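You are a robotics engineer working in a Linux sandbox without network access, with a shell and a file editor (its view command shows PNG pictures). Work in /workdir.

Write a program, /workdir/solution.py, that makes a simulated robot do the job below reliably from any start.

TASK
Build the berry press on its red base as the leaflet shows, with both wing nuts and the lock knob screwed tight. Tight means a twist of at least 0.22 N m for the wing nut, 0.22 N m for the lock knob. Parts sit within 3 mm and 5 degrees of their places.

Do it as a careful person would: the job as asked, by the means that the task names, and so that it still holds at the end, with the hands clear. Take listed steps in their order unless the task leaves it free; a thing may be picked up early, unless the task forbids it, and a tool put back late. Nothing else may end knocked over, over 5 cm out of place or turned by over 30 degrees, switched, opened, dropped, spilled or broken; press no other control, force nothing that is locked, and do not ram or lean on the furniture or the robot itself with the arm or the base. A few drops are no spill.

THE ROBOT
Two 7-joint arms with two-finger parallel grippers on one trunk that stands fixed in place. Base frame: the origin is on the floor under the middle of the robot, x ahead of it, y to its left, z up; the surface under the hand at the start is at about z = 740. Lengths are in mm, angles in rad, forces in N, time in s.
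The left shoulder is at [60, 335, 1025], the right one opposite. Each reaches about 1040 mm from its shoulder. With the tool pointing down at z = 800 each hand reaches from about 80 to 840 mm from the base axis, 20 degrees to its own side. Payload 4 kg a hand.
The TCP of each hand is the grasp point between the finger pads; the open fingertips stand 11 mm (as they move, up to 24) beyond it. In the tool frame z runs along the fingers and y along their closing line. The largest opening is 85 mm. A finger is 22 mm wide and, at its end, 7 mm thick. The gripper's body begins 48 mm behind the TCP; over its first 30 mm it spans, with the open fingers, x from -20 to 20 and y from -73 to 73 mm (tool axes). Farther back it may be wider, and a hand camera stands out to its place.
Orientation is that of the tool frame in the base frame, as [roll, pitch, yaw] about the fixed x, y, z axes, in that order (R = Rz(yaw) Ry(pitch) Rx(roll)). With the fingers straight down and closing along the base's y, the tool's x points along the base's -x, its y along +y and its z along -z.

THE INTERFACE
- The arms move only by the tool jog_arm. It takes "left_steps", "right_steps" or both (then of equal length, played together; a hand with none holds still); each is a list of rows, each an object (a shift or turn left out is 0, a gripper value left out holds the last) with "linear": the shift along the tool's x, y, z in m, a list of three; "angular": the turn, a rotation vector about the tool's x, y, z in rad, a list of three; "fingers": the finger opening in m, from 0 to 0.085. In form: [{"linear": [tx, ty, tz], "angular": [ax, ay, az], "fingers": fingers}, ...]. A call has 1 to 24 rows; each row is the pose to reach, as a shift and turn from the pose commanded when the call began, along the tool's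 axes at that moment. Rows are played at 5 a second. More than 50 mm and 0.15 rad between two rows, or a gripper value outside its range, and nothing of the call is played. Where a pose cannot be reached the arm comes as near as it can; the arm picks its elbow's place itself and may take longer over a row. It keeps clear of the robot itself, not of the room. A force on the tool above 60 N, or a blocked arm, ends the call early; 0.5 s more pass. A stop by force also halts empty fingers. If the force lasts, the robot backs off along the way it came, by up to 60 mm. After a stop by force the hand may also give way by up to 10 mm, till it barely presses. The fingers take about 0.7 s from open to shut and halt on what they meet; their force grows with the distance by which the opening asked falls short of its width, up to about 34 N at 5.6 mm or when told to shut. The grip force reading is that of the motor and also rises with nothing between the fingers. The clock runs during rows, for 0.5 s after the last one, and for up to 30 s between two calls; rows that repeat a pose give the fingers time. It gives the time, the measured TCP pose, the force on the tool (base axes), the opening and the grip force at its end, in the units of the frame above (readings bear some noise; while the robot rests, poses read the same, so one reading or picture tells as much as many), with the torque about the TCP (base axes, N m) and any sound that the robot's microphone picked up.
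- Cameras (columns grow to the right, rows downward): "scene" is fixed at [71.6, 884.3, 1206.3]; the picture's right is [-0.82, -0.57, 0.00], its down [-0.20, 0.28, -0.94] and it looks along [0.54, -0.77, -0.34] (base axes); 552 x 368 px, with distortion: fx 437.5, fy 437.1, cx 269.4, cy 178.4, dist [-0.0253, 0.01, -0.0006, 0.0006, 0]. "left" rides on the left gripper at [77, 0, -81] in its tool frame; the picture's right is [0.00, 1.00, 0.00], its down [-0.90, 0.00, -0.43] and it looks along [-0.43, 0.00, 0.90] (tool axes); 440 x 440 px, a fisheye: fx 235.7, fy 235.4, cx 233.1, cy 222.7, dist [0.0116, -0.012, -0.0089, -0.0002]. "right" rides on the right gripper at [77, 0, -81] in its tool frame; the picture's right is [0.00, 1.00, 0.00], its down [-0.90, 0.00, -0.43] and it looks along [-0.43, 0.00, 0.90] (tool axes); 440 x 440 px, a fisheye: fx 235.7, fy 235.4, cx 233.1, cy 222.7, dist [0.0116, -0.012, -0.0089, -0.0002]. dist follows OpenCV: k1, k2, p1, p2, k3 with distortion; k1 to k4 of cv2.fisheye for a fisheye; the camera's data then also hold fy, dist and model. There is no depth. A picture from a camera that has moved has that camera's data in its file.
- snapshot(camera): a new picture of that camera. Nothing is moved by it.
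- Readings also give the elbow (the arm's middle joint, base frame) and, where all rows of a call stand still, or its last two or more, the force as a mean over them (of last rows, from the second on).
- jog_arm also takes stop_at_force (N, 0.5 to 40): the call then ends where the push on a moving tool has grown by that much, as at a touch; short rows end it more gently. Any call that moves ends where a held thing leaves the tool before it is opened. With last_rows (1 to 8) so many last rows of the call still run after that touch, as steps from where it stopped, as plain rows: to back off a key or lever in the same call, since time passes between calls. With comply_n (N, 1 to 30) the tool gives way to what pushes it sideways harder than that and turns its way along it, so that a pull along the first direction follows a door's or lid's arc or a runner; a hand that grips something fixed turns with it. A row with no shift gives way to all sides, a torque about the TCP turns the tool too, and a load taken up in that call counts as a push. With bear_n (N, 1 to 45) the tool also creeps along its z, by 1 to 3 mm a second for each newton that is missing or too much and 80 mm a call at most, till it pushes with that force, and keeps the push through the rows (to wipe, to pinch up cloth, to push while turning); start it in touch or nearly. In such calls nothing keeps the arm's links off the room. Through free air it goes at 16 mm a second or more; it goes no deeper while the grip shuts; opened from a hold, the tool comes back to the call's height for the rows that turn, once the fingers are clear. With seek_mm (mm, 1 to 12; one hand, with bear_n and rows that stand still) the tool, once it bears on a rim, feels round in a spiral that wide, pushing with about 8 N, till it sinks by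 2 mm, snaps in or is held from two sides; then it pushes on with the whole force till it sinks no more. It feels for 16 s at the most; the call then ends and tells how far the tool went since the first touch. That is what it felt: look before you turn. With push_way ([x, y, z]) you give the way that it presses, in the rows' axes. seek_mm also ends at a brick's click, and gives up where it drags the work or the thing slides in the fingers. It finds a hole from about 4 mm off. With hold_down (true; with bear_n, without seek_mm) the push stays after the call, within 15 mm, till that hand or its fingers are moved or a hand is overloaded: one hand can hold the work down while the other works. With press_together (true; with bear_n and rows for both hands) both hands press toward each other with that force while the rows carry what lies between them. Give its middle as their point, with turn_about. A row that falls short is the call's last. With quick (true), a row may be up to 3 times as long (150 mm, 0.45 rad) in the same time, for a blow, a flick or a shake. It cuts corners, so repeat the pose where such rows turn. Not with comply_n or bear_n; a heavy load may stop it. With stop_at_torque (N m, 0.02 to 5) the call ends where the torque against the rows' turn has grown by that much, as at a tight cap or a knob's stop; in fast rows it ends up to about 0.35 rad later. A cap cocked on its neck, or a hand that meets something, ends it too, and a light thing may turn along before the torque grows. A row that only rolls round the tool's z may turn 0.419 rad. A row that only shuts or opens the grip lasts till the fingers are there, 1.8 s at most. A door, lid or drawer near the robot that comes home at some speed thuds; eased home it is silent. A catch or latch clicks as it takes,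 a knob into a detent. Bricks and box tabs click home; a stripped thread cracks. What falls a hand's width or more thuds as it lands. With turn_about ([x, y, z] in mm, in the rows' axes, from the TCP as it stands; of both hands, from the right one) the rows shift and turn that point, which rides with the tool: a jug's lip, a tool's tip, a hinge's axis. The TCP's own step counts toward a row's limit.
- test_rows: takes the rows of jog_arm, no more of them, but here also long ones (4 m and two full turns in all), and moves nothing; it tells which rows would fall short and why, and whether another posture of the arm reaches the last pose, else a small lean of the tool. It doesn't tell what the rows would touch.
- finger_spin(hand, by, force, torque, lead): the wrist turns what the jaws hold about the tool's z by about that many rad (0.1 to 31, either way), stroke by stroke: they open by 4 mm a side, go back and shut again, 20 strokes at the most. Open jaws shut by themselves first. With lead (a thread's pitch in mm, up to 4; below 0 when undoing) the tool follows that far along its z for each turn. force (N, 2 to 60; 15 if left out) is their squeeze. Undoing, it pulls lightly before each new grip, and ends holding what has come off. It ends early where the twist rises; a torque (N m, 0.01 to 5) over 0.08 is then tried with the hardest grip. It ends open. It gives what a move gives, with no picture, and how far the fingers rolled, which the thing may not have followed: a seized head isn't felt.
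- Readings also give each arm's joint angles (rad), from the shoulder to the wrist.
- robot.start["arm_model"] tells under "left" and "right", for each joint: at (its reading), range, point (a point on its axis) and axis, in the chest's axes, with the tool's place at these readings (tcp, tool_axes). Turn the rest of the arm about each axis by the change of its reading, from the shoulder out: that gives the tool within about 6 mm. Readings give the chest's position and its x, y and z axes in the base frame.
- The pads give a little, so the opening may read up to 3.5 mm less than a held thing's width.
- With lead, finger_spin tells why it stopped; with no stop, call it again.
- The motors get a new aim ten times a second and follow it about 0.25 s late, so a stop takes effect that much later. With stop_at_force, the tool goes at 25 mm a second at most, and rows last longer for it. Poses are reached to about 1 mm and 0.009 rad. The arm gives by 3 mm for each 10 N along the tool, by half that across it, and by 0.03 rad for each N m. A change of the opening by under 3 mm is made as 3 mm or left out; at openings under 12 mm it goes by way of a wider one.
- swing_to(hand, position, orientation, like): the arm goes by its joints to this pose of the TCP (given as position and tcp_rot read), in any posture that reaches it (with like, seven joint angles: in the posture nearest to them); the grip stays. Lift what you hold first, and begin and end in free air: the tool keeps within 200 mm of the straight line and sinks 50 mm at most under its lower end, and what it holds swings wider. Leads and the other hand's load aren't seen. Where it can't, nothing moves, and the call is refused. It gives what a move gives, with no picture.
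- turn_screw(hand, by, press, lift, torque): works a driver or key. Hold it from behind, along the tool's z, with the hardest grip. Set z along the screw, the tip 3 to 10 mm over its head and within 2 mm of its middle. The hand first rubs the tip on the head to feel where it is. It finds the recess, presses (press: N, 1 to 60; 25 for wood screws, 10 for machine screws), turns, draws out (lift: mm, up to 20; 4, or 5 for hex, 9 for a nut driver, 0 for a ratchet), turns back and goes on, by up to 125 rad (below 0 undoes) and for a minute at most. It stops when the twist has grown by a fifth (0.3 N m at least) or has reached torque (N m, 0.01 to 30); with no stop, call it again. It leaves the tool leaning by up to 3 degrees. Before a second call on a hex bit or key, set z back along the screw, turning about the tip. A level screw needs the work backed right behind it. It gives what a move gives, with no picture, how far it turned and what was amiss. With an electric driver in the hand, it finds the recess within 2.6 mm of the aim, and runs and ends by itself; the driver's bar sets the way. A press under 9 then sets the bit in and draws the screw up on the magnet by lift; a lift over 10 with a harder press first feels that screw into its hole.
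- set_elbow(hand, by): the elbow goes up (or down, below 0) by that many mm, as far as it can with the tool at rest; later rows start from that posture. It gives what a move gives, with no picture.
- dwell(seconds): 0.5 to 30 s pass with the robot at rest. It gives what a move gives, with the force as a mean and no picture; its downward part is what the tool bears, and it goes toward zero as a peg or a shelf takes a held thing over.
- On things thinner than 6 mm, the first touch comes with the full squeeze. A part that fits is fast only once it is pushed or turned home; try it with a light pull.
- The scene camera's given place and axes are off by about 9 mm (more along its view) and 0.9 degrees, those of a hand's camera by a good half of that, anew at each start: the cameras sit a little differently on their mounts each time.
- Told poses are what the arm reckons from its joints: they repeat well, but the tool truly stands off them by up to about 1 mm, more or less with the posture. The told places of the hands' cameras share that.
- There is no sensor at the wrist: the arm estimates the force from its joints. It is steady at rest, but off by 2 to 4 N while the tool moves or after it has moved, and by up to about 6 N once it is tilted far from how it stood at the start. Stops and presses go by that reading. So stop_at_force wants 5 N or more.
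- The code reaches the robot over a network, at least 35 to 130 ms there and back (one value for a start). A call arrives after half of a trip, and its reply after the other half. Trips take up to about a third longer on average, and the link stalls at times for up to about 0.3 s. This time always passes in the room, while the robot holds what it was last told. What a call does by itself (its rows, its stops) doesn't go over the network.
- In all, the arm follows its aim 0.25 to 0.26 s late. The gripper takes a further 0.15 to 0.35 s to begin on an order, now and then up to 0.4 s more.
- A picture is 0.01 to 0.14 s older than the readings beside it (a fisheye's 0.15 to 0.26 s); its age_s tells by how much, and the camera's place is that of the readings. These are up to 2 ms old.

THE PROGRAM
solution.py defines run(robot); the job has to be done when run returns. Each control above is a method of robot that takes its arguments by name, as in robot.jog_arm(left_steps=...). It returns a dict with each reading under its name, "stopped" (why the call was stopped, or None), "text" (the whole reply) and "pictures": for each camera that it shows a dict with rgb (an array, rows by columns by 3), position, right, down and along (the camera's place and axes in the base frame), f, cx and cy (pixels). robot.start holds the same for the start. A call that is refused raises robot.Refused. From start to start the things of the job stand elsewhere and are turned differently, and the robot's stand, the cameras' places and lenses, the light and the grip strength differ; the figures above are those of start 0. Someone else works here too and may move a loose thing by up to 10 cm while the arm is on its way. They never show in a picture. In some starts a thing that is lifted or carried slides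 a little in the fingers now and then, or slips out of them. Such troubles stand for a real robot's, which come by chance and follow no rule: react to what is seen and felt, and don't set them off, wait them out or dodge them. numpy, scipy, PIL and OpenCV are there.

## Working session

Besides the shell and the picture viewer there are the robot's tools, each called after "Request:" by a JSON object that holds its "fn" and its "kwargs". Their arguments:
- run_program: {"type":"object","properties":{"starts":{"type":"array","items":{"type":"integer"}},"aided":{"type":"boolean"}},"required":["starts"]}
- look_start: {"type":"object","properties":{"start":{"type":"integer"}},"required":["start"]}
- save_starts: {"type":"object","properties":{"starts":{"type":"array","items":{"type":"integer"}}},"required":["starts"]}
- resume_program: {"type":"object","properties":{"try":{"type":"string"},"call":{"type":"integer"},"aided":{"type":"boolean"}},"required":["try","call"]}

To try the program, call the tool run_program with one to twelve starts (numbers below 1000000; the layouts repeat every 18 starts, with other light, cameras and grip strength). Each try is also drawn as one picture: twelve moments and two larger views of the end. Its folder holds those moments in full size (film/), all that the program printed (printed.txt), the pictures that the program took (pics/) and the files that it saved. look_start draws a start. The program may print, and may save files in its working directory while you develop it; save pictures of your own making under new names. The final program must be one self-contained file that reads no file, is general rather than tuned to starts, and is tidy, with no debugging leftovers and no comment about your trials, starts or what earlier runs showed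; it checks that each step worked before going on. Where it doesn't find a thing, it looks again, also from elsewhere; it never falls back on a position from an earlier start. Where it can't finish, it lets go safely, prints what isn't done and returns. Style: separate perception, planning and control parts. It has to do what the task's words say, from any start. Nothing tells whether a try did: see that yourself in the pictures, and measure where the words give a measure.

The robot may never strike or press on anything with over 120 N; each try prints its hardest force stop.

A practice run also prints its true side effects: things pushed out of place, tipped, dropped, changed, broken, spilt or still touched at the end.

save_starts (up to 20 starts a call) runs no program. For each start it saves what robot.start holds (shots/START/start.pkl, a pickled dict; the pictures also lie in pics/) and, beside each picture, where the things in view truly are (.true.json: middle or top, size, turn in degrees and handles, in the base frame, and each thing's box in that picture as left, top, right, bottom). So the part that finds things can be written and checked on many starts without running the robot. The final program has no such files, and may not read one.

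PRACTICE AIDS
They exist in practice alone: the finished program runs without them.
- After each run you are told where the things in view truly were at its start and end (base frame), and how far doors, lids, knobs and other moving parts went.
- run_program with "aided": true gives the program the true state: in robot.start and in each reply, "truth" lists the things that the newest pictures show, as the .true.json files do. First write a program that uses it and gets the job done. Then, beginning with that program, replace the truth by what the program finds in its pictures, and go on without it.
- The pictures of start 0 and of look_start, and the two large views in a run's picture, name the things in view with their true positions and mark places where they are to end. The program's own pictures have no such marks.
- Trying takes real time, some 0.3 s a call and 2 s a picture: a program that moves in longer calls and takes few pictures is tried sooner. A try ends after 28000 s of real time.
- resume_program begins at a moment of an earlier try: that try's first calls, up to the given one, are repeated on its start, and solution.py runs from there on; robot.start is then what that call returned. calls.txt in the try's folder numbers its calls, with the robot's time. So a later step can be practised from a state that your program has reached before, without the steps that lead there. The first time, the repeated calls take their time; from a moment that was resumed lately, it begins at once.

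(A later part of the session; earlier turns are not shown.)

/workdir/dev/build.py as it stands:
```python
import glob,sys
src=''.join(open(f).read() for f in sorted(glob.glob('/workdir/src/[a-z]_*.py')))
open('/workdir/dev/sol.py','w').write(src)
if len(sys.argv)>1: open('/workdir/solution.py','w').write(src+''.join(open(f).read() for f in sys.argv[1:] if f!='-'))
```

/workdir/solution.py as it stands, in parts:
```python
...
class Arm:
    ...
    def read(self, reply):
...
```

```bash
cd /workdir; python3 dev/build.py dev/wrap.py; python3 -c "import ast;ast.parse(open('solution.py').read())"; head -c 29000 src/c_perception.py
```

```text
# ======================================================================================
# Perception: cameras, edge fits of the models, and the search for things on the table
# ======================================================================================

CAMERA = pose([77, 0, -81], np.array([[0, -0.90266, -0.43035], [1, 0, 0], [0, -0.43035, 0.90266]]))
TABLE_COLOUR = np.array([180.0, 150.0, 110.0])
TO_CHANNELS = np.array([[1, 1, 1], [3, -3, 0], [0, 3, -3]], np.float32).T / 3
# Outline of the open gripper as its own camera sees it: ends of straight pieces, tool frame.
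GRIPPER_OUTLINE = np.reshape([
    8.98, -48.67, 9.74, 8.61, -44.75, 9.78, 3.08, -43.3, 12.18, -9.84, -43.47, 12.43,
    -13.01, -43.48, 6.42, -12.99, -43.43, -23.51, 9.33, -44.89, 3.1, 9.29, -44.91, -0.3,
    5.07, -57.07, -3.06, 5.46, -56.9, -22.69, 5.55, -66.94, -32.54, 5.6, -62.05, -30.77,
    10.42, -74.77, -42.83, 10.76, -72.39, -58.59, 10.6, -71.14, -34.5, 10.65, -69.44, -34.16,
    15.65, -39.83, -55.76, 15.79, -31.72, -65.22, -13.4, -62.26, -44.49, -13.51, -59.91, -63.26,
    6.24, -22.41, -53.11, 6.42, -20.51, -51.61, 6.26, -19.08, -50.66, 6.1, -16.32, -49.43,
    8.55, -13.67, -48.18, 8.63, -7.7, -48.24, 8.64, -4.81, -49.1, 8.74, -0.34, -50.33], (-1, 2, 3))
OUTLINE_BIAS = pose([0.85, 0, 0], Y * -0.0015)


def told_pose(picture):
    u, _, vt = np.linalg.svd(np.column_stack([picture['right'], picture['down'], picture['along']]))
    return pose(picture['position'], u @ vt)


def tint_of(name, channels):
    """How well (0..1) colours, given as brightness, red - green and green - blue, suit a tint."""
    light = channels[..., 0]
    red, yellow = channels[..., 1] / (light + 12), channels[..., 2] / (light + 12)
    if name == 'red':
        return ramp(red - 1.5 * yellow, 0.0, 0.3)
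    if name == 'oak':
        return ramp(red, 0.08, 0.16) * ramp(yellow - 0.4 * red, 0, 0.05) * ramp(yellow - red, 0.3, 0.2)
    if name == 'brass':
        return ramp(yellow, 0.42, 0.6)
    if name == 'black':
        return ramp(light, 115, 80) * ramp(np.maximum(red, yellow), 0.2, 0.1)
    return ramp(light, 60, 90) * ramp(np.maximum(red, yellow), 0.21, 0.13)


class View:
    """A picture with its camera's pose and the grippers that may stand in the way."""

    def __init__(self, picture, camera, grippers=()):
        self.camera, self.eye, self.grippers = camera, camera[:3, 3], grippers
        self.focal = np.array([picture['f'], picture['fy']])
        self.centre = np.array([picture['cx'], picture['cy']])
        self.dist, self.fisheye = np.array(picture['dist'], float), picture['model'] == 'fisheye'
        self.rgb = picture['rgb']
        self.gain = np.ones(3)

    @property
    def channels(self):
        return cv2.transform(self.rgb.astype(np.float32), (TO_CHANNELS.T * self.gain).astype(np.float32))

    def project(self, points):
        p = (points - self.eye) @ self.camera[:3, :3]
        k = self.dist
        if self.fisheye:
            off = np.hypot(p[..., 0], p[..., 1]) + 1e-9
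            angle = np.arctan2(off, p[..., 2])
            a2 = np.minimum(angle, 1.2) ** 2
            scale = angle * (1 + a2 * (k[0] + a2 * (k[1] + a2 * (k[2] + a2 * k[3])))) / off
        else:
            depth = np.maximum(p[..., 2], 1e-3)
            r2 = np.minimum((p[..., 0] ** 2 + p[..., 1] ** 2) / depth ** 2, 2)
            scale = (1 + r2 * (k[0] + r2 * k[1])) / depth
        return p[..., :2] * scale[..., None] * self.focal + self.centre

    def in_frame(self, pixels):
        u, v = pixels[..., 0], pixels[..., 1]
        inside = (u > 3) & (v > 3) & (u < self.rgb.shape[1] - 4) & (v < self.rgb.shape[0] - 4)
        return inside & (np.hypot(u - self.centre[0], v - self.centre[1]) < 236) if self.fisheye else inside

    def sees(self, points, others=()):
        """Which points are in the picture and hidden by no gripper and none of the other things."""
        seen = self.in_frame(self.project(points))
        for width, T in self.grippers:
            if seen.any():
                back = inverse(T)
                seen[seen] = ~gripper_shape(width).hides(carry(back, points[seen]), carry(back, self.eye), -0.7)
        for other in others:
            seen[seen] = ~other.hides(points[seen], self.eye)
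        return seen

    @staticmethod
    def sample(image, pixels, how=cv2.INTER_LINEAR):
        flat = pixels.astype(np.float32).reshape(len(pixels), -1, 2)
        return cv2.remap(image, flat, None, how).reshape(pixels.shape[:-1] + image.shape[2:])

    def colours(self, pixels, how=cv2.INTER_LINEAR):
        return (self.sample(self.rgb, pixels, how) * self.gain).astype(np.float32) @ TO_CHANNELS

    def balance(self, table):
        """Scale the colours so that the bare table top looks the same in every picture."""
        top = carry(table, lattice(np.arange(-330, 331, 15), np.arange(-540, 541, 15), [0]))
        top = top[norm(top - self.eye) < 600]
        top = top[self.sees(top)]
        if len(top) > 30:
            rgb = self.sample(self.rgb, self.project(top)).astype(float) + 1
            warm = rgb[(rgb[:, 0] > 1.15 * rgb[:, 2]) & (rgb[:, 1] > 0.7 * rgb[:, 0])]
            if len(warm) > 20:
                self.gain = TABLE_COLOUR / np.median(warm[warm[:, 1] >= np.percentile(warm[:, 1], 30)], axis=0)

    def edges_near(self, points, tangents, reach):
        """Edges across the given lines: the lines' normals, and offsets (px) and weights of edges."""
        pixels = self.project(points)
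        along = unit(self.project(points + 0.05 * tangents) - pixels)
        normal = along[:, ::-1] * [1, -1]
        steps = np.arange(-reach - 1.5, reach + 1.51, 0.5)
        spots = pixels[:, None, None] + normal[:, None, None] * steps[:, None, None] \
            + along[:, None, None] * np.array([-1.2, 0, 1.2])[:, None]
        profile = self.colours(spots, cv2.INTER_CUBIC).mean(2)
        slope = norm(profile[:, 3:] - profile[:, :-3]) / np.sqrt((profile[:, 3:, 0] + profile[:, :-3, 0] + 30) / 110)
        before, here, after = slope[:, :-2], slope[:, 1:-1], slope[:, 2:]
        peak = (here >= before) & (here > after)
        offset = steps[2:-3] + 0.25 + 0.25 * peak * (before - after) / np.minimum(before - 2 * here + after, -1e-6)
        return normal, offset, peak * here ** 2 / (here ** 2 + 64)

    def slopes(self, points, normal):
        """How far (px) each point moves along its normal for each mm that it is shifted."""
        pixels = self.project(points)
        return np.column_stack([((self.project(points + 0.01 * axis) - pixels) * normal).sum(1) for axis in (X, Y, Z)]) * 100


def settle_on_edges(jacobian, offsets, weights, width, prior, pull):
    """The step that lays lines on the edges near them, and the certainty of that step."""
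    step = np.zeros(len(prior))
    for _ in range(6):
        near = weights * np.exp(-0.5 * ((offsets - (jacobian @ step)[:, None]) / width) ** 2)
        found = near.sum(1)
        target = (near * offsets).sum(1) / (found + 1e-9)
        weighted = jacobian.T * (found / (found + 0.15) / width ** 2)
        certainty = weighted @ jacobian + prior
        step = np.linalg.solve(certainty, weighted @ target + prior @ pull)
    return step, certainty


def calibrate_mount(pictures):
    """The camera's pose on its hand, from the outline of the open gripper in its pictures."""
    grey = np.sort([p['rgb'].mean(2, dtype=np.float32) for p in pictures], axis=0)[len(pictures) // 2:].mean(0)
    picture = dict(pictures[0], rgb=np.dstack([grey] * 3))
    pieces = np.vstack([GRIPPER_OUTLINE, GRIPPER_OUTLINE * [1, -1, 1]])
    run = pieces[:, 1] - pieces[:, 0]
    points = np.vstack([pieces[:, 0] + share * run for share in (0.1, 0.5, 0.9)])
    tangents = np.tile(unit(run), (3, 1))

    def view(error):
        return View(picture, CAMERA @ pose(error[:3], error[3:] / 300))

    error, random = np.zeros(6), np.random.RandomState(0)
    normal = view(error).edges_near(points, tangents, 1)[0]
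    slope = np.dstack([cv2.Sobel(cv2.GaussianBlur(grey, (0, 0), 1.3), cv2.CV_32F, *d) for d in ((1, 0), (0, 1))])
    for spread in (1, 0.4, 0.15):
        tries = error + random.randn(1200, 6) * [5, 5, 5, 3, 3, 3] * spread
        found = View.sample(slope, np.array([view(e).project(points) for e in tries]))
        error = tries[np.sqrt(abs((found * normal).sum(2))).sum(1).argmax()]
    for width in (2, 1.5, 1, 0.7, 0.6):
        pixels = view(error).project(points)
        normal, offsets, weights = view(error).edges_near(points, tangents, np.ceil(3 * width))
        weights[(pixels[:, 1] > 434) | (norm(pixels - view(error).centre) > 244)] = 0
        jacobian = np.column_stack([((view(error + 1e-3 * e).project(points) - pixels) * normal).sum(1) * 1e3
                                    for e in np.eye(6)])
        error = error + settle_on_edges(jacobian, offsets, weights, width, np.eye(6) / 25, -error)[0]
    return view(error).camera @ OUTLINE_BIAS


def camera_pose(picture, tool, mount):
    """The camera's pose; both told orientations are rounded, so their mean is used."""
    return pose(tool[:3, 3], blend(tool, told_pose(picture) @ inverse(CAMERA), 0.5)[:3, :3]) @ mount


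class Thing:
    """A thing of some kind at a pose, with the evidence for it."""

    def __init__(self, kind, T):
        self.kind, self.pose = kind, T
        self.support = self.colour = self.shown = 0.0
        self.views = []

    @property
    def middle(self):
        return carry(self.pose, self.kind.middle)

    @property
    def score(self):
        return self.support * (0.3 + 0.7 * self.colour) * min(1, 0.6 + self.shown)

    def hides(self, points, eye):
        hidden = np.zeros(len(points), bool)
        ray = points - eye
        share = np.clip(ray @ (self.middle - eye) / (ray ** 2).sum(1), 0, 1)
        near = norm(eye + share[:, None] * ray - self.middle) < self.kind.radius
        if near.any():
            back = inverse(self.pose)
            hidden[near] = self.kind.shape.hides(carry(back, points[near]), carry(back, eye))
        return hidden

    def gap(self, points, radii=0.0, cap=1.0):
        """Free room between balls and the thing, at most `cap`."""
        gaps = np.full(len(points), float(cap))
        radii = np.broadcast_to(radii, len(points))
        away = points - self.middle
        near = np.nonzero(np.einsum('ij,ij->i', away, away) < (self.kind.radius + radii + cap) ** 2)[0]
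        if len(near):
            gaps[near] = self.kind.shape.gap(carry(inverse(self.pose), points[near]), radii[near], cap)
        return gaps

    def lines_in(self, view, others):
        """The thing's lines that the view shows, in the thing's frame."""
        eye = carry(inverse(self.pose), view.eye)
        points, tangents = self.kind.shape.outline(eye)
        keep = (norm(np.cross(tangents, unit(points - eye))) > 0.25) & ~self.kind.shape.hides(points, eye)
        whole = keep.sum()
        keep[keep] = view.sees(carry(self.pose, points[keep]), others)
        return points[keep], tangents[keep], keep.sum() / max(whole, 1)

    def fit(self, views, spread, others=(), widths=(2.5, 1.5, 1, 0.7), axes=np.eye(3)):
        """Lay the model on the edges in the views. `spread`: how far the pose may be off,
        in mm along and rad about the axes."""
        first, middle = self.pose, self.middle
        both = np.kron(np.eye(2), axes)
        prior = both @ np.diag(1 / np.square(spread)) @ both.T
        for turn, width in enumerate(widths):
            if turn in (0, len(widths) - 2):
                shown = [(view, *self.lines_in(view, others)[:2]) for view in views]
            rows = []
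            for view, points, tangents in shown:
                if len(points) > 2:
                    points = carry(self.pose, points)
                    normal, *edges = view.edges_near(points, tangents @ self.pose[:3, :3].T, np.ceil(3 * width))
                    slopes = view.slopes(points, normal)
                    rows.append((np.hstack([slopes, np.cross(points - self.middle, slopes)]), *edges))
            if not rows:
                break
            pull = np.r_[middle - self.middle, turn_between(self.pose, first)]
            step, certainty = settle_on_edges(*(np.vstack(part) for part in zip(*rows)), width, prior, pull)
            self.pose = shifted(turned(self.pose, step[3:], self.middle), step[:3])
            self.doubt = np.sqrt(np.diag(np.linalg.inv(certainty)))
        return self.judge(views, others)

    def judge(self, views, others=()):
        """Measure how much of the model lies on edges, and how well the colour suits."""
        support, colour, self.shown = [], [], 0.0
        for view in views:
            points, tangents, share = self.lines_in(view, others)
            if len(points) < 3:
                continue
            self.shown += share / len(views)
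            _, offsets, weights = view.edges_near(carry(self.pose, points), tangents @ self.pose[:3, :3].T, 2)
            support.append((weights * np.exp(-0.5 * (offsets / 0.8) ** 2)).max(1))
            core = carry(self.pose, self.kind.core)
            core = core[view.sees(core, others)]
            if len(core) and self.kind.tint:
                colour.append(tint_of(self.kind.tint, view.colours(view.project(core))))
        self.support = np.concatenate(support).mean() if support else 0.0
        self.colour = np.concatenate(colour).mean() if colour else float(self.kind.tint is None)
        return self


class Flat:
    """A view cast on the table top, in cells of a window: colours, edge directions, their weight,
    and the height up to which known things cover each cell."""

    def __init__(self, view, window, cell, low, high, table, known):
        self.eye, self.low, self.cell = carry(inverse(window), view.eye) / cell, low, cell
        x, y = np.meshgrid(np.arange(low[0], high[0]), np.arange(low[1], high[1]))
        points = carry(window, np.dstack([x, y, 0 * x]) * cell)
        blurred = cv2.GaussianBlur(view.channels, (0, 0), max(0.4 * view.focal[0] / self.eye[2], 0.4))
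        self.colours = view.sample(blurred, view.project(points))
        coarse = points[::4, ::4]
        seen = view.sees(coarse.reshape(-1, 3)).reshape(coarse.shape[:2])
        seen = ndimage.binary_erosion(seen).repeat(4, 0).repeat(4, 1)[:len(x), :len(x.T)]
        self.weight = (seen * (self.eye[2] * cell / norm(points - view.eye)) ** 3).astype(np.float32)
        dx, dy = (cv2.Sobel(self.colours, cv2.CV_32F, *d, scale=1 / 8) for d in ((1, 0), (0, 1)))
        xx, yy, xy = (dx * dx).sum(2), (dy * dy).sum(2), (dx * dy).sum(2)
        on_table = (abs(carry(inverse(table.pose), points)[..., :2]) < TABLE_HALF).all(2)
        strength = (0.4 + 0.6 * on_table.astype(np.float32)) / (xx + yy + 0.15 * (self.colours[..., 0] + 15))
        self.cover = np.zeros(x.shape, np.float32)
        solids = []
        for thing in [table, *known]:
            T = inverse(window) @ thing.pose
            spots, tangents, _ = thing.lines_in(view, ())
            cv2.polylines(strength, self.cast(carry(T, spots[:, None] + tangents[:, None] * [[-5], [5]])), False, 0, 2)
            solids += [carry(T, solid) for solid in thing.kind.shape.solids]
        for solid in sorted(solids, key=lambda solid: solid[:, 2].max()):
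            cv2.fillConvexPoly(self.cover, cv2.convexHull(self.cast(solid)), solid[:, 2].max())
        self.edges = np.dstack([(xx - yy) * strength, 2 * xy * strength])

    def cast(self, points):
        points = points / self.cell
        scale = self.eye[2] / np.maximum(self.eye[2] - points[..., 2:], 0.2 * self.eye[2])
        return np.round(self.eye[:2] + (points[..., :2] - self.eye[:2]) * scale - self.low).astype(np.int32)

    def tint(self, name):
        """How well each cell suits a tint; oak is told by being deeper in colour than the wood around it."""
        suits = tint_of(name, self.colours)
        if name == 'oak':
            depth = (self.colours[..., 1] + self.colours[..., 2]) / (self.colours[..., 0] + 12)
            around = cv2.blur(np.dstack([depth * suits, suits]) * self.weight[..., None], (int(90 / self.cell),) * 2)
            suits = suits * ramp(depth - around[..., 0] / (around[..., 1] + 1e-6), -0.01, 0.06)
        return suits[..., None]

    def lifted(self, image, height, size):
        """The weighted image, and its weight, as it lies on a level plane at this height."""
        weight = (self.weight * (self.cover < height + 4))[..., None]
        scale = self.eye[2] / max(self.eye[2] - height / self.cell, 1)
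        origin = self.eye[:2] - (size // 2 + self.eye[:2]) * scale - self.low
        return cv2.warpAffine(np.dstack([image * weight, weight]), np.c_[np.eye(2) * scale, origin], tuple(size),
                              flags=cv2.INTER_LINEAR | cv2.WARP_INVERSE_MAP)


class Evidence:
    """Edges and colours from several views, laid together on level planes over a window."""

    def __init__(self, views, window, half, cell, table, known=(), border=130):
        self.window, self.cell = window, cell
        self.reach, self.border = np.round(np.array(half) / cell).astype(int), int(border / cell)
        self.flats, self.layers = [], {}
        edge = self.reach + self.border
        for view in views:
            eye = carry(inverse(window), view.eye) / cell
            low = np.maximum(np.minimum(-edge, -1.5 * edge - 0.5 * eye[:2]), eye[:2] - 2 * eye[2])
            high = np.minimum(np.maximum(edge, 1.5 * edge - 0.5 * eye[:2]), eye[:2] + 2 * eye[2])
            if (high - low).min() > 10:
                self.flats.append(Flat(view, window, cell, low, high, table, known))

    def gather(self, images, height):
        """The mean of the views' images at a height over the table, and how well that is seen."""
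        size = 2 * (self.reach + self.border) + 1
        total = sum(flat.lifted(image, height, size) for flat, image in zip(self.flats, images))
        return cv2.split(total / (total[..., -1:] + 0.1))

    def edges(self, height):
        height = 3 * round(height / 3)
        if height not in self.layers:
            self.layers[height] = self.gather([flat.edges for flat in self.flats], height)
        return self.layers[height]

    def add(self, total, layer, offset, share):
        x, y = round(offset[0] / self.cell) + self.border, round(offset[1] / self.cell) + self.border
        cv2.scaleAdd(layer[y:y + total.shape[0], x:x + total.shape[1]], share, total, total)

    def search(self, kind, rests, count):
        """The best guesses for a thing of this kind that lies in one of the given ways."""
        if not self.flats:
            return []
        tints = kind.tint and [flat.tint(kind.tint) - 0.4 for flat in self.flats]
        tint_at = functools.lru_cache(None)(lambda height: self.gather(tints, height)[0])
        guesses = []
        for rest in rests:
            points, angles = top_lines(kind, rest)
            core = carry(rest, kind.core)
            best = np.full(tuple(2 * self.reach[::-1] + 1), -1, np.float32)
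            best_yaw = np.zeros_like(best)
            for yaw in yaws_of(kind, rest, 1.6 * self.cell):
                spin, score = pose(turn=Z * yaw), np.zeros_like(best)
                for k, (point, angle) in enumerate(zip(carry(spin, points).tolist(), angles + 2 * yaw)):
                    cos, sin, shown = self.edges(point[2])
                    self.add(score, cos, point, np.cos(angle) / len(points))
                    self.add(score, sin, point, np.sin(angle) / len(points))
                    if k % 3 == 0:
                        self.add(score, shown, point, -0.6 / len(points))
                for point in carry(spin, core).tolist() if tints else ():
                    self.add(score, tint_at(6 * round(point[2] / 6 + 0.4)), point, 0.6 / len(core))
                best_yaw[score > best] = yaw
                np.maximum(best, score, best)
            rows, columns = np.nonzero(best == cv2.dilate(best, np.ones((int(16 / self.cell) | 1,) * 2)))
            for rank, k in enumerate(np.argsort(-best[rows, columns])[:count]):
                at = (np.array([columns[k], rows[k]]) - self.reach) * self.cell
                T = self.window @ pose([*at, 0], Z * best_yaw[rows[k], columns[k]]) @ rest
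                guesses.append((best[rows[k], columns[k]] + 0.2 * (rank == 0 and any(rest is r for r in kind.rests)), T))
        return [T for _, T in sorted(guesses, key=lambda guess: -guess[0])]


def top_lines(kind, rest, most=56):
    """Level lines of a lying thing that show from above: points and doubled angles of their normals."""
    shape = kind.shape.moved(rest)
    points, tangents = shape.outline(np.array([1.0, 2.0, 3000.0]))
    shown = np.mean([~shape.hides(points, eye) for eye in circle(150, 400, 6, 0.3)], axis=0)
    keep = np.nonzero((shown > 0.7) & (abs(tangents[:, 2]) < 0.6))[0]
    keep = np.random.RandomState(0).permutation(keep)[:most]
    return points[keep], 2 * np.arctan2(tangents[keep, 1], tangents[keep, 0]) + np.pi


def yaws_of(kind, rest, step):
    """The turns on the table that look different, `step` mm apart at the thing's far end."""
    if kind.round and abs(rest[2, 2]) > 0.99:
        return [0.0]
    twice = any(np.allclose(HALF_TURN @ rest, rest @ twin, atol=0.1) for twin in kind.twins)
    span = np.pi if twice else 2 * np.pi
    far = min(norm(carry(rest, kind.corners)[:, :2]).max(), 90)
    return np.linspace(0, span, int(span * far / step) + 1, endpoint=False)


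LEVEL = np.array([5, 5, 0.3, 0.005, 0.005, 0.1])
FLAT = np.array([5, 5, 0.002, 1e-5, 1e-5, 0.1])
LOOSE = np.array([5, 5, 6, 0.2, 0.2, 0.1])


def nearest_views(views, point, most=5):
    """The nearest views that have the point in their frame."""
    views = [view for view in views if view.in_frame(view.project(point))]
    return sorted(views, key=lambda view: norm(view.eye - point))[:most]


def clashes(thing, others):
    """Whether the thing would stand inside the table or one of the others."""
    skin = carry(thing.pose, thing.kind.skin)
    if skin[:, 2].min() < TABLE_Z - 5:
        return True
    for other in others:
        if norm(other.middle - thing.middle) < other.kind.radius + thing.kind.radius:
            inner = (other.gap(np.vstack([skin, carry(thing.pose, thing.kind.core)])) < -3).sum()
            inner += (thing.gap(carry(other.pose, np.vstack([other.kind.skin, other.kind.core]))) < -3).sum()
            if inner > 3 or norm(other.middle - thing.middle) < 10 and other.kind is thing.kind:
                return True
    return False


def best_fit(kind, T, views, others, widths=(2.5, 1.5, 1, 0.7)):
    """Fit a guess, level as it is unless it clearly fits better when let loose."""
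    thing = Thing(kind, T)
    views = nearest_views(views, thing.middle)
    thing.fit(views, LEVEL, others, widths)
    if kind.leans and len(views) > 1 and thing.score > 0.2:
        loose = Thing(kind, T).fit(views, LOOSE, others, widths[:1] + widths)
        if loose.score > thing.score + 0.02:
            thing = loose
    if kind is BASE and thing.score > 0.3:
        turns = [Thing(kind, thing.pose @ pose(turn=Z * k * np.pi / 4)).judge(views, others) for k in range(8)]
        thing = max(turns, key=lambda t: t.score).fit(views, LEVEL, others, widths[1:])
    thing.views = views
    return thing


def shake(thing, others, rounds):
    """Try to better a doubtful fit from disturbed poses."""
    random = np.random.RandomState(1)
    for _ in range(rounds):
        T = shifted(turned(thing.pose, random.randn(3) * 0.12, thing.middle), random.randn(3) * 4)
        other = Thing(thing.kind, T).fit(thing.views, LOOSE, others)
        if other.score > thing.score + 0.005 and not clashes(other, others):
            other.views, thing = thing.views, other
    return thing


def plausible(kind, T, table, others):
    """Whether a guess has its weight over the table and is not for the most part inside another thing."""
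    core = carry(T, kind.core)
    on_table = (abs(carry(inverse(table.pose), core.mean(0))[:2]) < TABLE_HALF).all()
    return on_table and not any((other.gap(core) < 0).mean() > 0.3 for other in others)


def find_things(views, window, half, cell, wanted, table, known):
    """Search a window of the table for so many things of each kind as `wanted` says."""
    found = []
    for least, leaning in ((0.56, False), (0.52, True), (0.42, True)):
        missing = {kind: count - sum(t.kind is kind for t in found) for kind, count in wanted.items()}
        if not any(missing.values()):
            break
        evidence = Evidence(views, window, half, cell, table, known + found)
        fits = []
        for kind, count in missing.items():
            if count:
                guesses = evidence.search(kind, kind.rests + leaning * kind.leans, count + 3)
                guesses = [T for T in guesses if plausible(kind, T, table, known + found)]
                fits += [best_fit(kind, T, views, known + found) for T in guesses[:count + 1 + len(kind.rests) + 4 * leaning]]
        for thing in sorted(fits, key=lambda t: -t.score):
            if missing[thing.kind] and thing.shown > 0.1 and plausible(thing.kind, thing.pose, table, known + found):
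                if leaning and thing.kind.leans and 0.35 < thing.score < 0.62 and len(thing.views) > 1:
                    thing = shake(thing, known + found, 6)
                if thing.score > least and not clashes(thing, known + found):
                    found.append(thing)
                    missing[thing.kind] -= 1
    return found


def find_leaflet(views, table):
    evidence = Evidence(views, table.pose, TABLE_HALF - [100, 250], 5.0, table, border=270)
    fits = [Thing(LEAFLET, T).fit(views, LEVEL * [4, 4, 9, 4, 4, 1], widths=(6, 4, 3, 2, 1))
            for T in evidence.search(LEAFLET, LEAFLET.rests, 5)]
    return max(fits, key=lambda thing: thing.score)


def guess_table(pictures):
    """The table's rough pose, from where the pictures show light wood and the red strips at its ends."""
    cell = 8.0
    x, y = np.meshgrid(np.arange(-500, 1500, cell), np.arange(-1500, 1500, cell))
    plane = np.dstack([x, y, 0 * x + TABLE_Z])
    votes = 0
    for picture in pictures:
        view = View(picture, told_pose(picture))
        hue, depth, light = cv2.split(cv2.cvtColor(cv2.GaussianBlur(view.rgb, (0, 0), 0.8), cv2.COLOR_RGB2HSV))
        warm = (hue > 11) & (hue < 28) & (depth > 43) & (light > 40)
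        masks = np.dstack([warm & (light > 0.72 * np.percentile(light[warm], 92)),
                           ((hue < 7) | (hue > 167)) & (depth > 63), light > 0]) & (light > 45)[..., None]
        if view.fisheye:
            masks[290:] = False
        ahead = (plane - view.eye) @ view.camera[:3, 2:3] > 0
        votes = votes + view.sample(masks.astype(np.float32), view.project(plane)) * ahead
    wood, red, seen = cv2.split(votes)
    wood, red = (2 * wood - seen + red) / np.maximum(seen, 1), red / np.maximum(seen, 1)
    around = np.dstack(np.meshgrid(*[np.arange(-800, 801, cell)] * 2))

    def best_place(yaw):
        deep, wide = abs(around @ heading(yaw)[:2]), abs(around @ heading(yaw + np.pi / 2)[:2])
        top = (deep < 350) & (wide < 600)
        strips = top & (wide > 555)
        expected = 1.0 * (top & ~strips) - 0.7 * ((deep < 290) & (wide < 495)) - ((deep < 410) & (wide < 660) & ~top)
        score = sum(cv2.filter2D(image, -1, kernel.astype(np.float32), borderType=cv2.BORDER_CONSTANT)
                    for image, kernel in ((wood, expected), (red, 4 * strips)))
        return score.max(), yaw, plane.reshape(-1, 3)[score.argmax()].tolist()

    yaw = max(map(best_place, np.radians(np.arange(-88, 90, 4))))[1]
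    _, yaw, at = max(map(best_place, yaw + np.radians(np.arange(-3, 3.1, 0.5))))
    return Thing(TABLE, pose(at, Z * yaw))


CLOSE_WIDTHS = (4, 2.5, 1.5, 1, 0.7)


def laid_level(thing):
    """The pose nearest to the thing's own in which it rests on the bare table, and how far off that is (mm)."""
    kind, best = thing.kind, (thing.pose, np.inf)
    for rest, twin in itertools.product(kind.rests, kind.twins):
        up = thing.pose[:3, :3] @ (rest @ twin)[2, :3]
        T = turned(thing.pose, unit(np.cross(up, Z)) * np.arccos(np.clip(up[2], -1, 1)), thing.middle)
        T = shifted(T, Z * (TABLE_Z - carry(T, kind.corners)[:, 2].min()))
        best = min(best, (T, norm(carry(T, kind.corners) - carry(thing.pose, kind.corners)).max()), key=lambda pair: pair[1])
    return best


def settle(thing, others):
    """Lay a thing level, unless it shows clearly that it leans on something."""
    T, off = laid_level(thing)
    if off < 2.5 or not thing.kind.leans:
        thing.pose = T if thing.kind is not LEAFLET else thing.pose
    elif off < 12 and thing.views:
        level = Thing(thing.kind, T).fit(thing.views, FLAT, others)
        propped = any(other.gap(carry(thing.pose, thing.kind.skin), 0, 3).min() < 3 for other in others)
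        if level.score > thing.judge(thing.views, others).score - (0.01 if propped else 0.08) and not cla
```

```bash
cd /workdir; tail -c +29001 src/c_perception.py; cat dev/lk.py
```

```text
shes(level, others):
            thing.pose = laid_level(level)[0]


def refit(thing, views, others):
    """A fresh fit of a thing in closer views; it keeps its tilt and height if it lies level."""
    fresh = Thing(thing.kind, thing.pose).fit(views, FLAT, others, CLOSE_WIDTHS)
    fresh.views = views + thing.views[:3]
    if laid_level(thing)[1] > 0.5:
        both = Thing(thing.kind, thing.pose).fit(fresh.views, LOOSE, others, CLOSE_WIDTHS).judge(views, others)
        if both.score > fresh.score - 0.03:
            both.views, fresh = fresh.views, both
    return fresh


def fit_standing(kind, T, views, others):
    """Fit a part of the press that was last known at T, but may have been nudged along the table."""
    best = Thing(kind, T).fit(views, [2, 2, 0.6, 0.002, 0.002, 0.01], others, CLOSE_WIDTHS[1:])
    if best.support < 0.5:
        fits = [Thing(kind, shifted(T, by)).fit(views, LEVEL, others, CLOSE_WIDTHS) for by in (*circle(6, 0, 4), *circle(14, 0, 8))]
        best = max([fit for fit in fits if fit.support > max(best.support + 0.12, 0.5)] or [best], key=lambda fit: fit.support)
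    return best


def most_likely(kind, T, views, others, steady, loose, guesses, axes=np.eye(3)):
    """Fit a thing that ought to be at T, give or take `steady`; another pose has to fit clearly better."""
    best = Thing(kind, T).fit(views, steady, others, CLOSE_WIDTHS[2:], axes)
    needed = best.support + 0.08
    for guess in [T, *guesses]:
        if best.support < 0.72:
            other = Thing(kind, guess).fit(views, loose, others, CLOSE_WIDTHS, axes)
            if other.support > needed and other.shown > 0.3:
                best, needed = other, other.support + 0.02
    best.views = views
    return best


def fit_in_hand(kind, T, tool, pinch, view, others, doubt):
    """Fit a held thing that was last known at T; it may have slid, or swung about the pinched spot.
    The knob's tilt does not show from above, and its weight has no lever."""
    steady = doubt * np.array([1, 0.6, 1, 0.008, 0.008, 0.008])
    loose = np.array([3, 0.6, 3, 0.03, 0.1, 0.03]) * np.repeat([1, 0.05 if kind is KNOB else 1], 3)
    swings = (0,) if kind is KNOB else (0, 0.15, -0.15, 0.35, -0.35, 0.6, -0.6)
    guesses = [shifted(turned(T, swing * tool[:3, 1], pinch), -Z * slide) for swing in swings for slide in (0, 6)]
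    return most_likely(kind, T, [view], others, steady, loose, guesses[1:], tool[:3, :3])


def fit_on_seat(kind, T, views, others):
    """Fit a part that ought to sit at T, but may have stuck higher up or aslant."""
    middle, spin = carry(T, kind.middle), 0.25 if kind is NUT else 0.02
    guesses = [shifted(T, Z * up) for up in (4, 8, 13, 19)]
    guesses += [shifted(turned(T, 0.12 * axis, middle), Z * 0.1 * kind.radius) for axis in (T[:3, 0], -T[:3, 0], T[:3, 1], -T[:3, 1])]
    return most_likely(kind, T, views, others, [1, 1, 0.8, 0.008, 0.008, spin], [3, 3, 4, 0.08, 0.08, spin + 0.1], guesses)


def fit_on_thread(kind, T, sink, views, others):
    """Fit a nut or knob that was put on at T, however far it has been screwed down since."""
    guesses = [shifted(T, -Z * sink * share) @ pose(turn=Z * k * np.pi / 8) for k in range(1 if kind.round else 8) for share in (0, 0.5, 1)]
    fits = [Thing(kind, guess).fit(views, [1, 1, 2, 0.008, 0.008, 0.2], others, CLOSE_WIDTHS[1:]) for guess in guesses]
    return max(fits, key=lambda fit: fit.score)


def misfit(kind, T, wanted):
    """How far a thing at T is from the wanted pose, as a share of what still counts as the same place."""
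    turn = turn_between(wanted, T) * [1, 1, not (kind.round or kind is NUT)]
    return max(norm(carry(T, kind.middle) - carry(wanted, kind.middle)) / 3, norm(turn) / 0.07)
from data import *
import sol
from sol import *
KINDS={k.name:k for k in [*STOCK,LEAFLET,TABLE]}
def looks(run):
    d=glob.glob(f'/workdir/runs/{run}')[0]; out=[]
    with open(d+'/looks.pkl','rb') as f:
        while True:
            try: L=pickle.load(f)
            except EOFError: break
            v=View.__new__(View); v.__dict__.update(L['view']); v.rgb=cv2.imdecode(v.rgb,1); L['view']=v
            L['things']=[Thing(KINDS[t[0]],t[1]) for t in L['things']]; out.append(L)
    return out
def true_of(L,kind,near):
    c=[t for t in L['truth'] if NAMES.get(t['name'].split()[-1])==kind.name]
    return min(c,key=lambda t:norm(t['centre']-near)) if c else None
def sheet(ims,cols,name):
    while len(ims)%cols: ims.append(0*ims[0])
    cv2.imwrite('/workdir/view/'+name+'.png',np.vstack([np.hstack(ims[i:i+cols]) for i in range(0,len(ims),cols)]))
def label(im,s): cv2.putText(im,str(s),(4,16),0,.5,(0,255,255),1,cv2.LINE_AA); return im
```

Request:
{"fn": "run_program", "kwargs": {"starts": [0,1,4,5,6,13], "aided": true}}

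```text
start 0: the program ran to its end; ended at 1868 s after 1117 calls; force stops 0; side effects: none; picture: runs/013_start0/film.png
truly, at the start (base frame, mm): berry press base middle [619.0, 12.0, 849.0], turned -88.0 degrees; oak stave middle [621.0, 186.0, 746.0], turned 109.0 degrees; oak stave middle [579.0, 440.0, 746.0], turned 46.0 degrees; oak stave middle [458.0, 90.0, 746.0], turned -40.0 degrees; oak stave middle [780.0, 59.0, 746.0], turned 141.0 degrees; oak stave middle [660.0, 478.0, 797.0], turned -85.0 degrees; oak stave middle [728.0, 406.0, 751.0], turned -90.0 degrees; oak stave middle [823.0, 217.0, 746.0], turned 47.0 degrees; oak stave middle [888.0, 409.0, 746.0], turned -43.0 degrees; basket hoop middle [514.0, 274.0, 751.0], turned -76.0 degrees; sieve sleeve middle [767.0, -182.0, 802.0], turned 173.0 degrees; wooden plunger middle [833.0, -309.0, 804.0], turned -80.0 degrees; press crossbar middle [516.0, -371.0, 789.0], turned 71.0 degrees; press handle middle [628.0, -238.0, 749.0], turned -82.0 degrees; wing nut middle [725.0, -383.0, 749.0], turned 160.0 degrees; wing nut middle [755.0, -456.0, 749.0], turned 52.0 degrees
truly, at the end (base frame, mm): berry press base middle [618.0, 14.0, 849.0], turned -89.0 degrees; oak stave middle [686.0, 15.0, 837.0], turned 1.0 degrees; oak stave middle [572.0, 13.0, 837.0], turned 2.0 degrees; oak stave middle [670.0, -26.0, 837.0], turned -45.0 degrees; oak stave middle [669.0, 54.0, 837.0], turned 46.0 degrees; oak stave middle [589.0, 53.0, 837.0], turned -44.0 degrees; oak stave middle [590.0, -27.0, 837.0], turned 46.0 degrees; oak stave middle [630.0, -43.0, 837.0], turned -89.0 degrees; oak stave middle [629.0, 70.0, 837.0], turned -89.0 degrees; basket hoop middle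 [630.0, 16.0, 887.0], turned 60.0 degrees; sieve sleeve middle [629.0, 13.0, 842.0], turned -169.0 degrees; wooden plunger middle [629.0, 13.0, 844.0], turned -48.0 degrees; press crossbar middle [631.0, 15.0, 963.0], turned -89.0 degrees; press handle middle [628.0, -238.0, 749.0], turned -82.0 degrees; wing nut middle [628.0, 120.0, 958.0], turned 21.0 degrees; wing nut middle [631.0, -92.0, 966.0], turned -23.0 degrees
STUCK a wing nut could not be fitted
MISHAP the stave did not come up | MISHAP the wing nut does not go in | MISHAP the grasp of the wing nut failed |  fork_down turns 0.0 | MISHAP the wing nut is not screwed home |  fork_down turns 0.0 | MISHAP the wing nut is not screwed home |  fork_down turns 0.2 | MISHAP the wing nut is not on its stud | MISHAP the grasp of the wing nut failed | MISHAP the wing nut does not go in | MISHAP the wing nut does not go in | MISHAP the wing nut does not go in | MISHAP the wing nut does not go in |  fork_down turns 0.0 | MISHAP the wing nut is not screwed home | MISHAP the wing nut is out of reach | | 1868s

start 1: the program ran to its end; ended at 3495 s after 1903 calls; force stops 0; side effects: none; picture: runs/013_start1/film.png
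truly, at the start (base frame, mm): berry press base middle [628.0, 1.0, 849.0], turned 0.0 degrees; oak stave middle [430.0, 110.0, 746.0], turned -19.0 degrees; oak stave middle [592.0, 162.0, 746.0], turned 98.0 degrees; oak stave middle [466.0, 455.0, 746.0], turned -45.0 degrees; oak stave middle [558.0, 229.0, 769.0], turned 179.0 degrees; oak stave middle [785.0, 186.0, 746.0], turned 125.0 degrees; oak stave middle [775.0, 441.0, 746.0], turned -149.0 degrees; oak stave middle [623.0, 539.0, 746.0], turned 49.0 degrees; oak stave middle [593.0, 418.0, 746.0], turned 85.0 degrees; basket hoop middle [527.0, 283.0, 751.0], turned -91.0 degrees; sieve sleeve middle [751.0, -161.0, 802.0], turned 92.0 degrees; wooden plunger middle [839.0, -323.0, 804.0], turned 46.0 degrees; press crossbar middle [470.0, -217.0, 797.0], turned -89.0 degrees; press handle middle [604.0, -235.0, 749.0], turned -62.0 degrees; wing nut middle [727.0, -352.0, 749.0], turned -25.0 degrees; wing nut middle [589.0, -379.0, 749.0], turned 122.0 degrees
truly, at the end (base frame, mm): berry press base middle [628.0, 1.0, 849.0], turned 0.0 degrees; oak stave middle [571.0, 13.0, 837.0], turned 0.0 degrees; oak stave middle [668.0, 54.0, 837.0], turned 45.0 degrees; oak stave middle [627.0, 70.0, 837.0], turned -89.0 degrees; oak stave middle [628.0, -44.0, 837.0], turned -90.0 degrees; oak stave middle [668.0, -27.0, 838.0], turned -44.0 degrees; oak stave middle [587.0, -28.0, 837.0], turned 45.0 degrees; oak stave middle [587.0, 53.0, 837.0], turned -45.0 degrees; basket hoop middle [626.0, 14.0, 887.0], turned 89.0 degrees; sieve sleeve middle [628.0, 13.0, 842.0], turned 114.0 degrees; wooden plunger middle [761.0, -423.0, 769.0], turned -84.0 degrees; press crossbar middle [470.0,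 -217.0, 797.0], turned -89.0 degrees; press handle middle [604.0, -235.0, 749.0], turned -62.0 degrees; wing nut middle [727.0, -352.0, 749.0], turned -25.0 degrees; wing nut middle [589.0, -379.0, 749.0], turned 122.0 degrees; lock knob middle [811.0, 319.0, 754.0], turned 35.0 degrees
STUCK a plunger could not be fitted
MISHAP the grasp of the stave failed | MISHAP halted on the way (stopped in row 9 ( | MISHAP halted on the way (stopped in row 5 ( | 3495s

start 4: the program ran to its end; ended at 5075 s after 2594 calls; force stops 0; side effects: none; picture: runs/013_start4/film.png
truly, at the start (base frame, mm): berry press base middle [659.0, -104.0, 849.0], turned -95.0 degrees; oak stave middle [656.0, 322.0, 746.0], turned 141.0 degrees; oak stave middle [439.0, 24.0, 746.0], turned -56.0 degrees; oak stave middle [488.0, 403.0, 746.0], turned -138.0 degrees; oak stave middle [755.0, 41.0, 746.0], turned -72.0 degrees; oak stave middle [584.0, 389.0, 746.0], turned -10.0 degrees; oak stave middle [832.0, 199.0, 746.0], turned 83.0 degrees; oak stave middle [771.0, 362.0, 746.0], turned -108.0 degrees; oak stave middle [696.0, 76.0, 746.0], turned 97.0 degrees; basket hoop middle [502.0, 182.0, 751.0], turned -89.0 degrees; sieve sleeve middle [643.0, -334.0, 802.0], turned 100.0 degrees; wooden plunger middle [558.0, -484.0, 804.0], turned -84.0 degrees; press crossbar middle [449.0, -269.0, 792.0], turned -80.0 degrees; press handle middle [554.0, -585.0, 749.0], turned -169.0 degrees; wing nut middle [546.0, -355.0, 749.0], turned -61.0 degrees; wing nut middle [781.0, -359.0, 749.0], turned -83.0 degrees
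truly, at the end (base frame, mm): berry press base middle [659.0, -104.0, 849.0], turned -95.0 degrees; oak stave middle [707.0, -149.0, 837.0], turned 130.0 degrees; oak stave middle [634.0, -61.0, 837.0], turned -50.0 degrees; oak stave middle [614.0, -100.0, 837.0], turned -5.0 degrees; oak stave middle [727.0, -111.0, 837.0], turned -5.0 degrees; oak stave middle [584.0, 389.0, 746.0], turned -10.0 degrees; oak stave middle [665.0, -162.0, 837.0], turned 85.0 degrees; oak stave middle [627.0, -142.0, 837.0], turned -140.0 degrees; oak stave middle [676.0, -49.0, 837.0], turned -96.0 degrees; basket hoop middle [502.0, 182.0, 751.0], turned -89.0 degrees; sieve sleeve middle [643.0, -334.0, 802.0], turned 100.0 degrees; wooden plunger middle [558.0, -484.0, 804.0], turned -84.0 degrees; press crossbar middle [449.0, -269.0, 792.0], turned -80.0 degrees; press handle middle [554.0, -585.0, 749.0], turned -169.0 degrees; wing nut middle [546.0, -355.0, 749.0], turned -61.0 degrees; lock knob middle [470.0, 298.0, 754.0], turned -15.0 degrees
STUCK a stave could not be fitted
MISHAP the stave is not where it was | MISHAP the stave is not where it was | 5075s

start 5: the program ran to its end; ended at 2985 s after 1722 calls; force stops 0; side effects: none; picture: runs/013_start5/film.png
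truly, at the start (base frame, mm): berry press base middle [574.0, -16.0, 849.0], turned 177.0 degrees; oak stave middle [699.0, 173.0, 746.0], turned 40.0 degrees; oak stave middle [744.0, 42.0, 746.0], turned 18.0 degrees; oak stave middle [632.0, 448.0, 746.0], turned -83.0 degrees; oak stave middle [876.0, 248.0, 746.0], turned 27.0 degrees; oak stave middle [583.0, 330.0, 760.0], turned 36.0 degrees; oak stave middle [723.0, 117.0, 746.0], turned -119.0 degrees; oak stave middle [618.0, 182.0, 746.0], turned 83.0 degrees; oak stave middle [746.0, -102.0, 746.0], turned 146.0 degrees; basket hoop middle [497.0, 269.0, 751.0], turned 171.0 degrees; sieve sleeve middle [762.0, -242.0, 802.0], turned 116.0 degrees; wooden plunger middle [666.0, -468.0, 804.0], turned -99.0 degrees; press crossbar middle [449.0, -275.0, 799.0], turned -82.0 degrees; press handle middle [631.0, -214.0, 749.0], turned -108.0 degrees; wing nut middle [655.0, -336.0, 749.0], turned 16.0 degrees; wing nut middle [536.0, -332.0, 749.0], turned 149.0 degrees
truly, at the end (base frame, mm): berry press base middle [575.0, -18.0, 849.0], turned 176.0 degrees; oak stave middle [532.0, -67.0, 837.0], turned 41.0 degrees; oak stave middle [578.0, 27.0, 837.0], turned -95.0 degrees; oak stave middle [612.0, -72.0, 837.0], turned -49.0 degrees; oak stave middle [617.0, 8.0, 837.0], turned 41.0 degrees; oak stave middle [631.0, -34.0, 837.0], turned 176.0 degrees; oak stave middle [518.0, -25.0, 837.0], turned -4.0 degrees; oak stave middle [537.0, 13.0, 837.0], turned -49.0 degrees; oak stave middle [570.0, -87.0, 837.0], turned 86.0 degrees; basket hoop middle [574.0, -29.0, 886.0], turned -163.0 degrees; sieve sleeve middle [574.0, -30.0, 842.0], turned 117.0 degrees; wooden plunger middle [575.0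, -30.0, 844.0], turned -27.0 degrees; press crossbar middle [574.0, -30.0, 963.0], turned 176.0 degrees; press handle middle [631.0, -214.0, 749.0], turned -108.0 degrees; wing nut middle [655.0, -336.0, 749.0], turned 16.0 degrees; wing nut middle [680.0, -37.0, 958.0], turned 114.0 degrees
STUCK a wing nut could not be fitted
MISHAP the wing nut is not where it was | MISHAP the wing nut is not where it was |  fork_down turns 0.0 | MISHAP the wing nut is not screwed home |  fork_down turns 0.0 | MISHAP the wing nut is not on its stud | 2985s

start 6: the program ran to its end; ended at 4817 s after 2416 calls; force stops 0; side effects: none; picture: runs/013_start6/film.png
truly, at the start (base frame, mm): berry press base middle [664.0, -64.0, 849.0], turned 15.0 degrees; oak stave middle [851.0, 290.0, 746.0], turned -44.0 degrees; oak stave middle [554.0, 164.0, 763.0], turned 6.0 degrees; oak stave middle [718.0, 372.0, 746.0], turned 138.0 degrees; oak stave middle [623.0, 320.0, 797.0], turned -93.0 degrees; oak stave middle [542.0, 457.0, 746.0], turned 56.0 degrees; oak stave middle [830.0, 160.0, 746.0], turned -80.0 degrees; oak stave middle [756.0, 341.0, 754.0], turned -44.0 degrees; oak stave middle [813.0, 179.0, 758.0], turned 95.0 degrees; basket hoop middle [521.0, 159.0, 751.0], turned -94.0 degrees; sieve sleeve middle [721.0, -288.0, 802.0], turned -167.0 degrees; wooden plunger middle [778.0, -413.0, 804.0], turned -163.0 degrees; press crossbar middle [459.0, -246.0, 793.0], turned -99.0 degrees; press handle middle [592.0, -300.0, 749.0], turned 108.0 degrees; wing nut middle [540.0, -493.0, 749.0], turned -14.0 degrees; wing nut middle [726.0, -500.0, 749.0], turned -1.0 degrees
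truly, at the end (base frame, mm): 
STUCK a stave could not be fitted
MISHAP the stave is not where it was | MISHAP the stave is not where it was | MISHAP the stave is not where it was | MISHAP no free route | MISHAP no free route | MISHAP no free route | MISHAP no free route | MISHAP no free route | MISHAP no free route | MISHAP no free route | MISHAP no free route | 4816s

start 13: the program ran to its end; ended at 1799 s after 1090 calls; force stops 0; side effects: none; picture: runs/013_start13/film.png
truly, at the start (base frame, mm): berry press base middle [613.0, -30.0, 849.0], turned -90.0 degrees; oak stave middle [483.0, 439.0, 746.0], turned -105.0 degrees; oak stave middle [752.0, 14.0, 746.0], turned -157.0 degrees; oak stave middle [688.0, 132.0, 746.0], turned 177.0 degrees; oak stave middle [806.0, 124.0, 746.0], turned -58.0 degrees; oak stave middle [501.0, 391.0, 746.0], turned -176.0 degrees; oak stave middle [664.0, 456.0, 746.0], turned -140.0 degrees; oak stave middle [441.0, 318.0, 746.0], turned -12.0 degrees; oak stave middle [414.0, 237.0, 746.0], turned -153.0 degrees; basket hoop middle [533.0, 188.0, 751.0], turned -93.0 degrees; sieve sleeve middle [700.0, -302.0, 802.0], turned -142.0 degrees; wooden plunger middle [768.0, -458.0, 804.0], turned -84.0 degrees; press crossbar middle [442.0, -103.0, 789.0], turned -97.0 degrees; press handle middle [767.0, -138.0, 749.0], turned 83.0 degrees; wing nut middle [610.0, -477.0, 749.0], turned -161.0 degrees; wing nut middle [542.0, -195.0, 749.0], turned -92.0 degrees
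truly, at the end (base frame, mm): berry press base middle [613.0, -30.0, 849.0], turned -90.0 degrees; oak stave middle [665.0, 10.0, 837.0], turned -135.0 degrees; oak stave middle [625.0, -87.0, 837.0], turned 90.0 degrees; oak stave middle [682.0, -30.0, 837.0], turned 0.0 degrees; oak stave middle [585.0, -71.0, 837.0], turned 45.0 degrees; oak stave middle [625.0, 27.0, 837.0], turned -90.0 degrees; oak stave middle [585.0, 10.0, 837.0], turned -46.0 degrees; oak stave middle [568.0, -30.0, 837.0], turned 0.0 degrees; basket hoop middle [625.0, -30.0, 886.0], turned -64.0 degrees; sieve sleeve middle [624.0, -30.0, 842.0], turned -63.0 degrees; wooden plunger middle [626.0, -31.0, 844.0], turned -49.0 degrees; press crossbar middle [625.0, -30.0, 963.0], turned 90.0 degrees; press handle middle [625.0, -30.0, 993.0], turned 89.0 degrees; wing nut middle [625.0, 76.0, 958.0], turned 39.0 degrees; wing nut middle [625.0, -136.0, 958.0], turned 21.0 degrees; lock knob middle [625.0, -30.0, 1017.0], turned 0.0 degrees
MISHAP the stave is not where it was | MISHAP halted on the way (None) |  fork_down turns 6.2 | MISHAP the grasp of the wing nut failed |  fork_down turns 6.2 |  roll_down turns 6.4 | 1799s
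```

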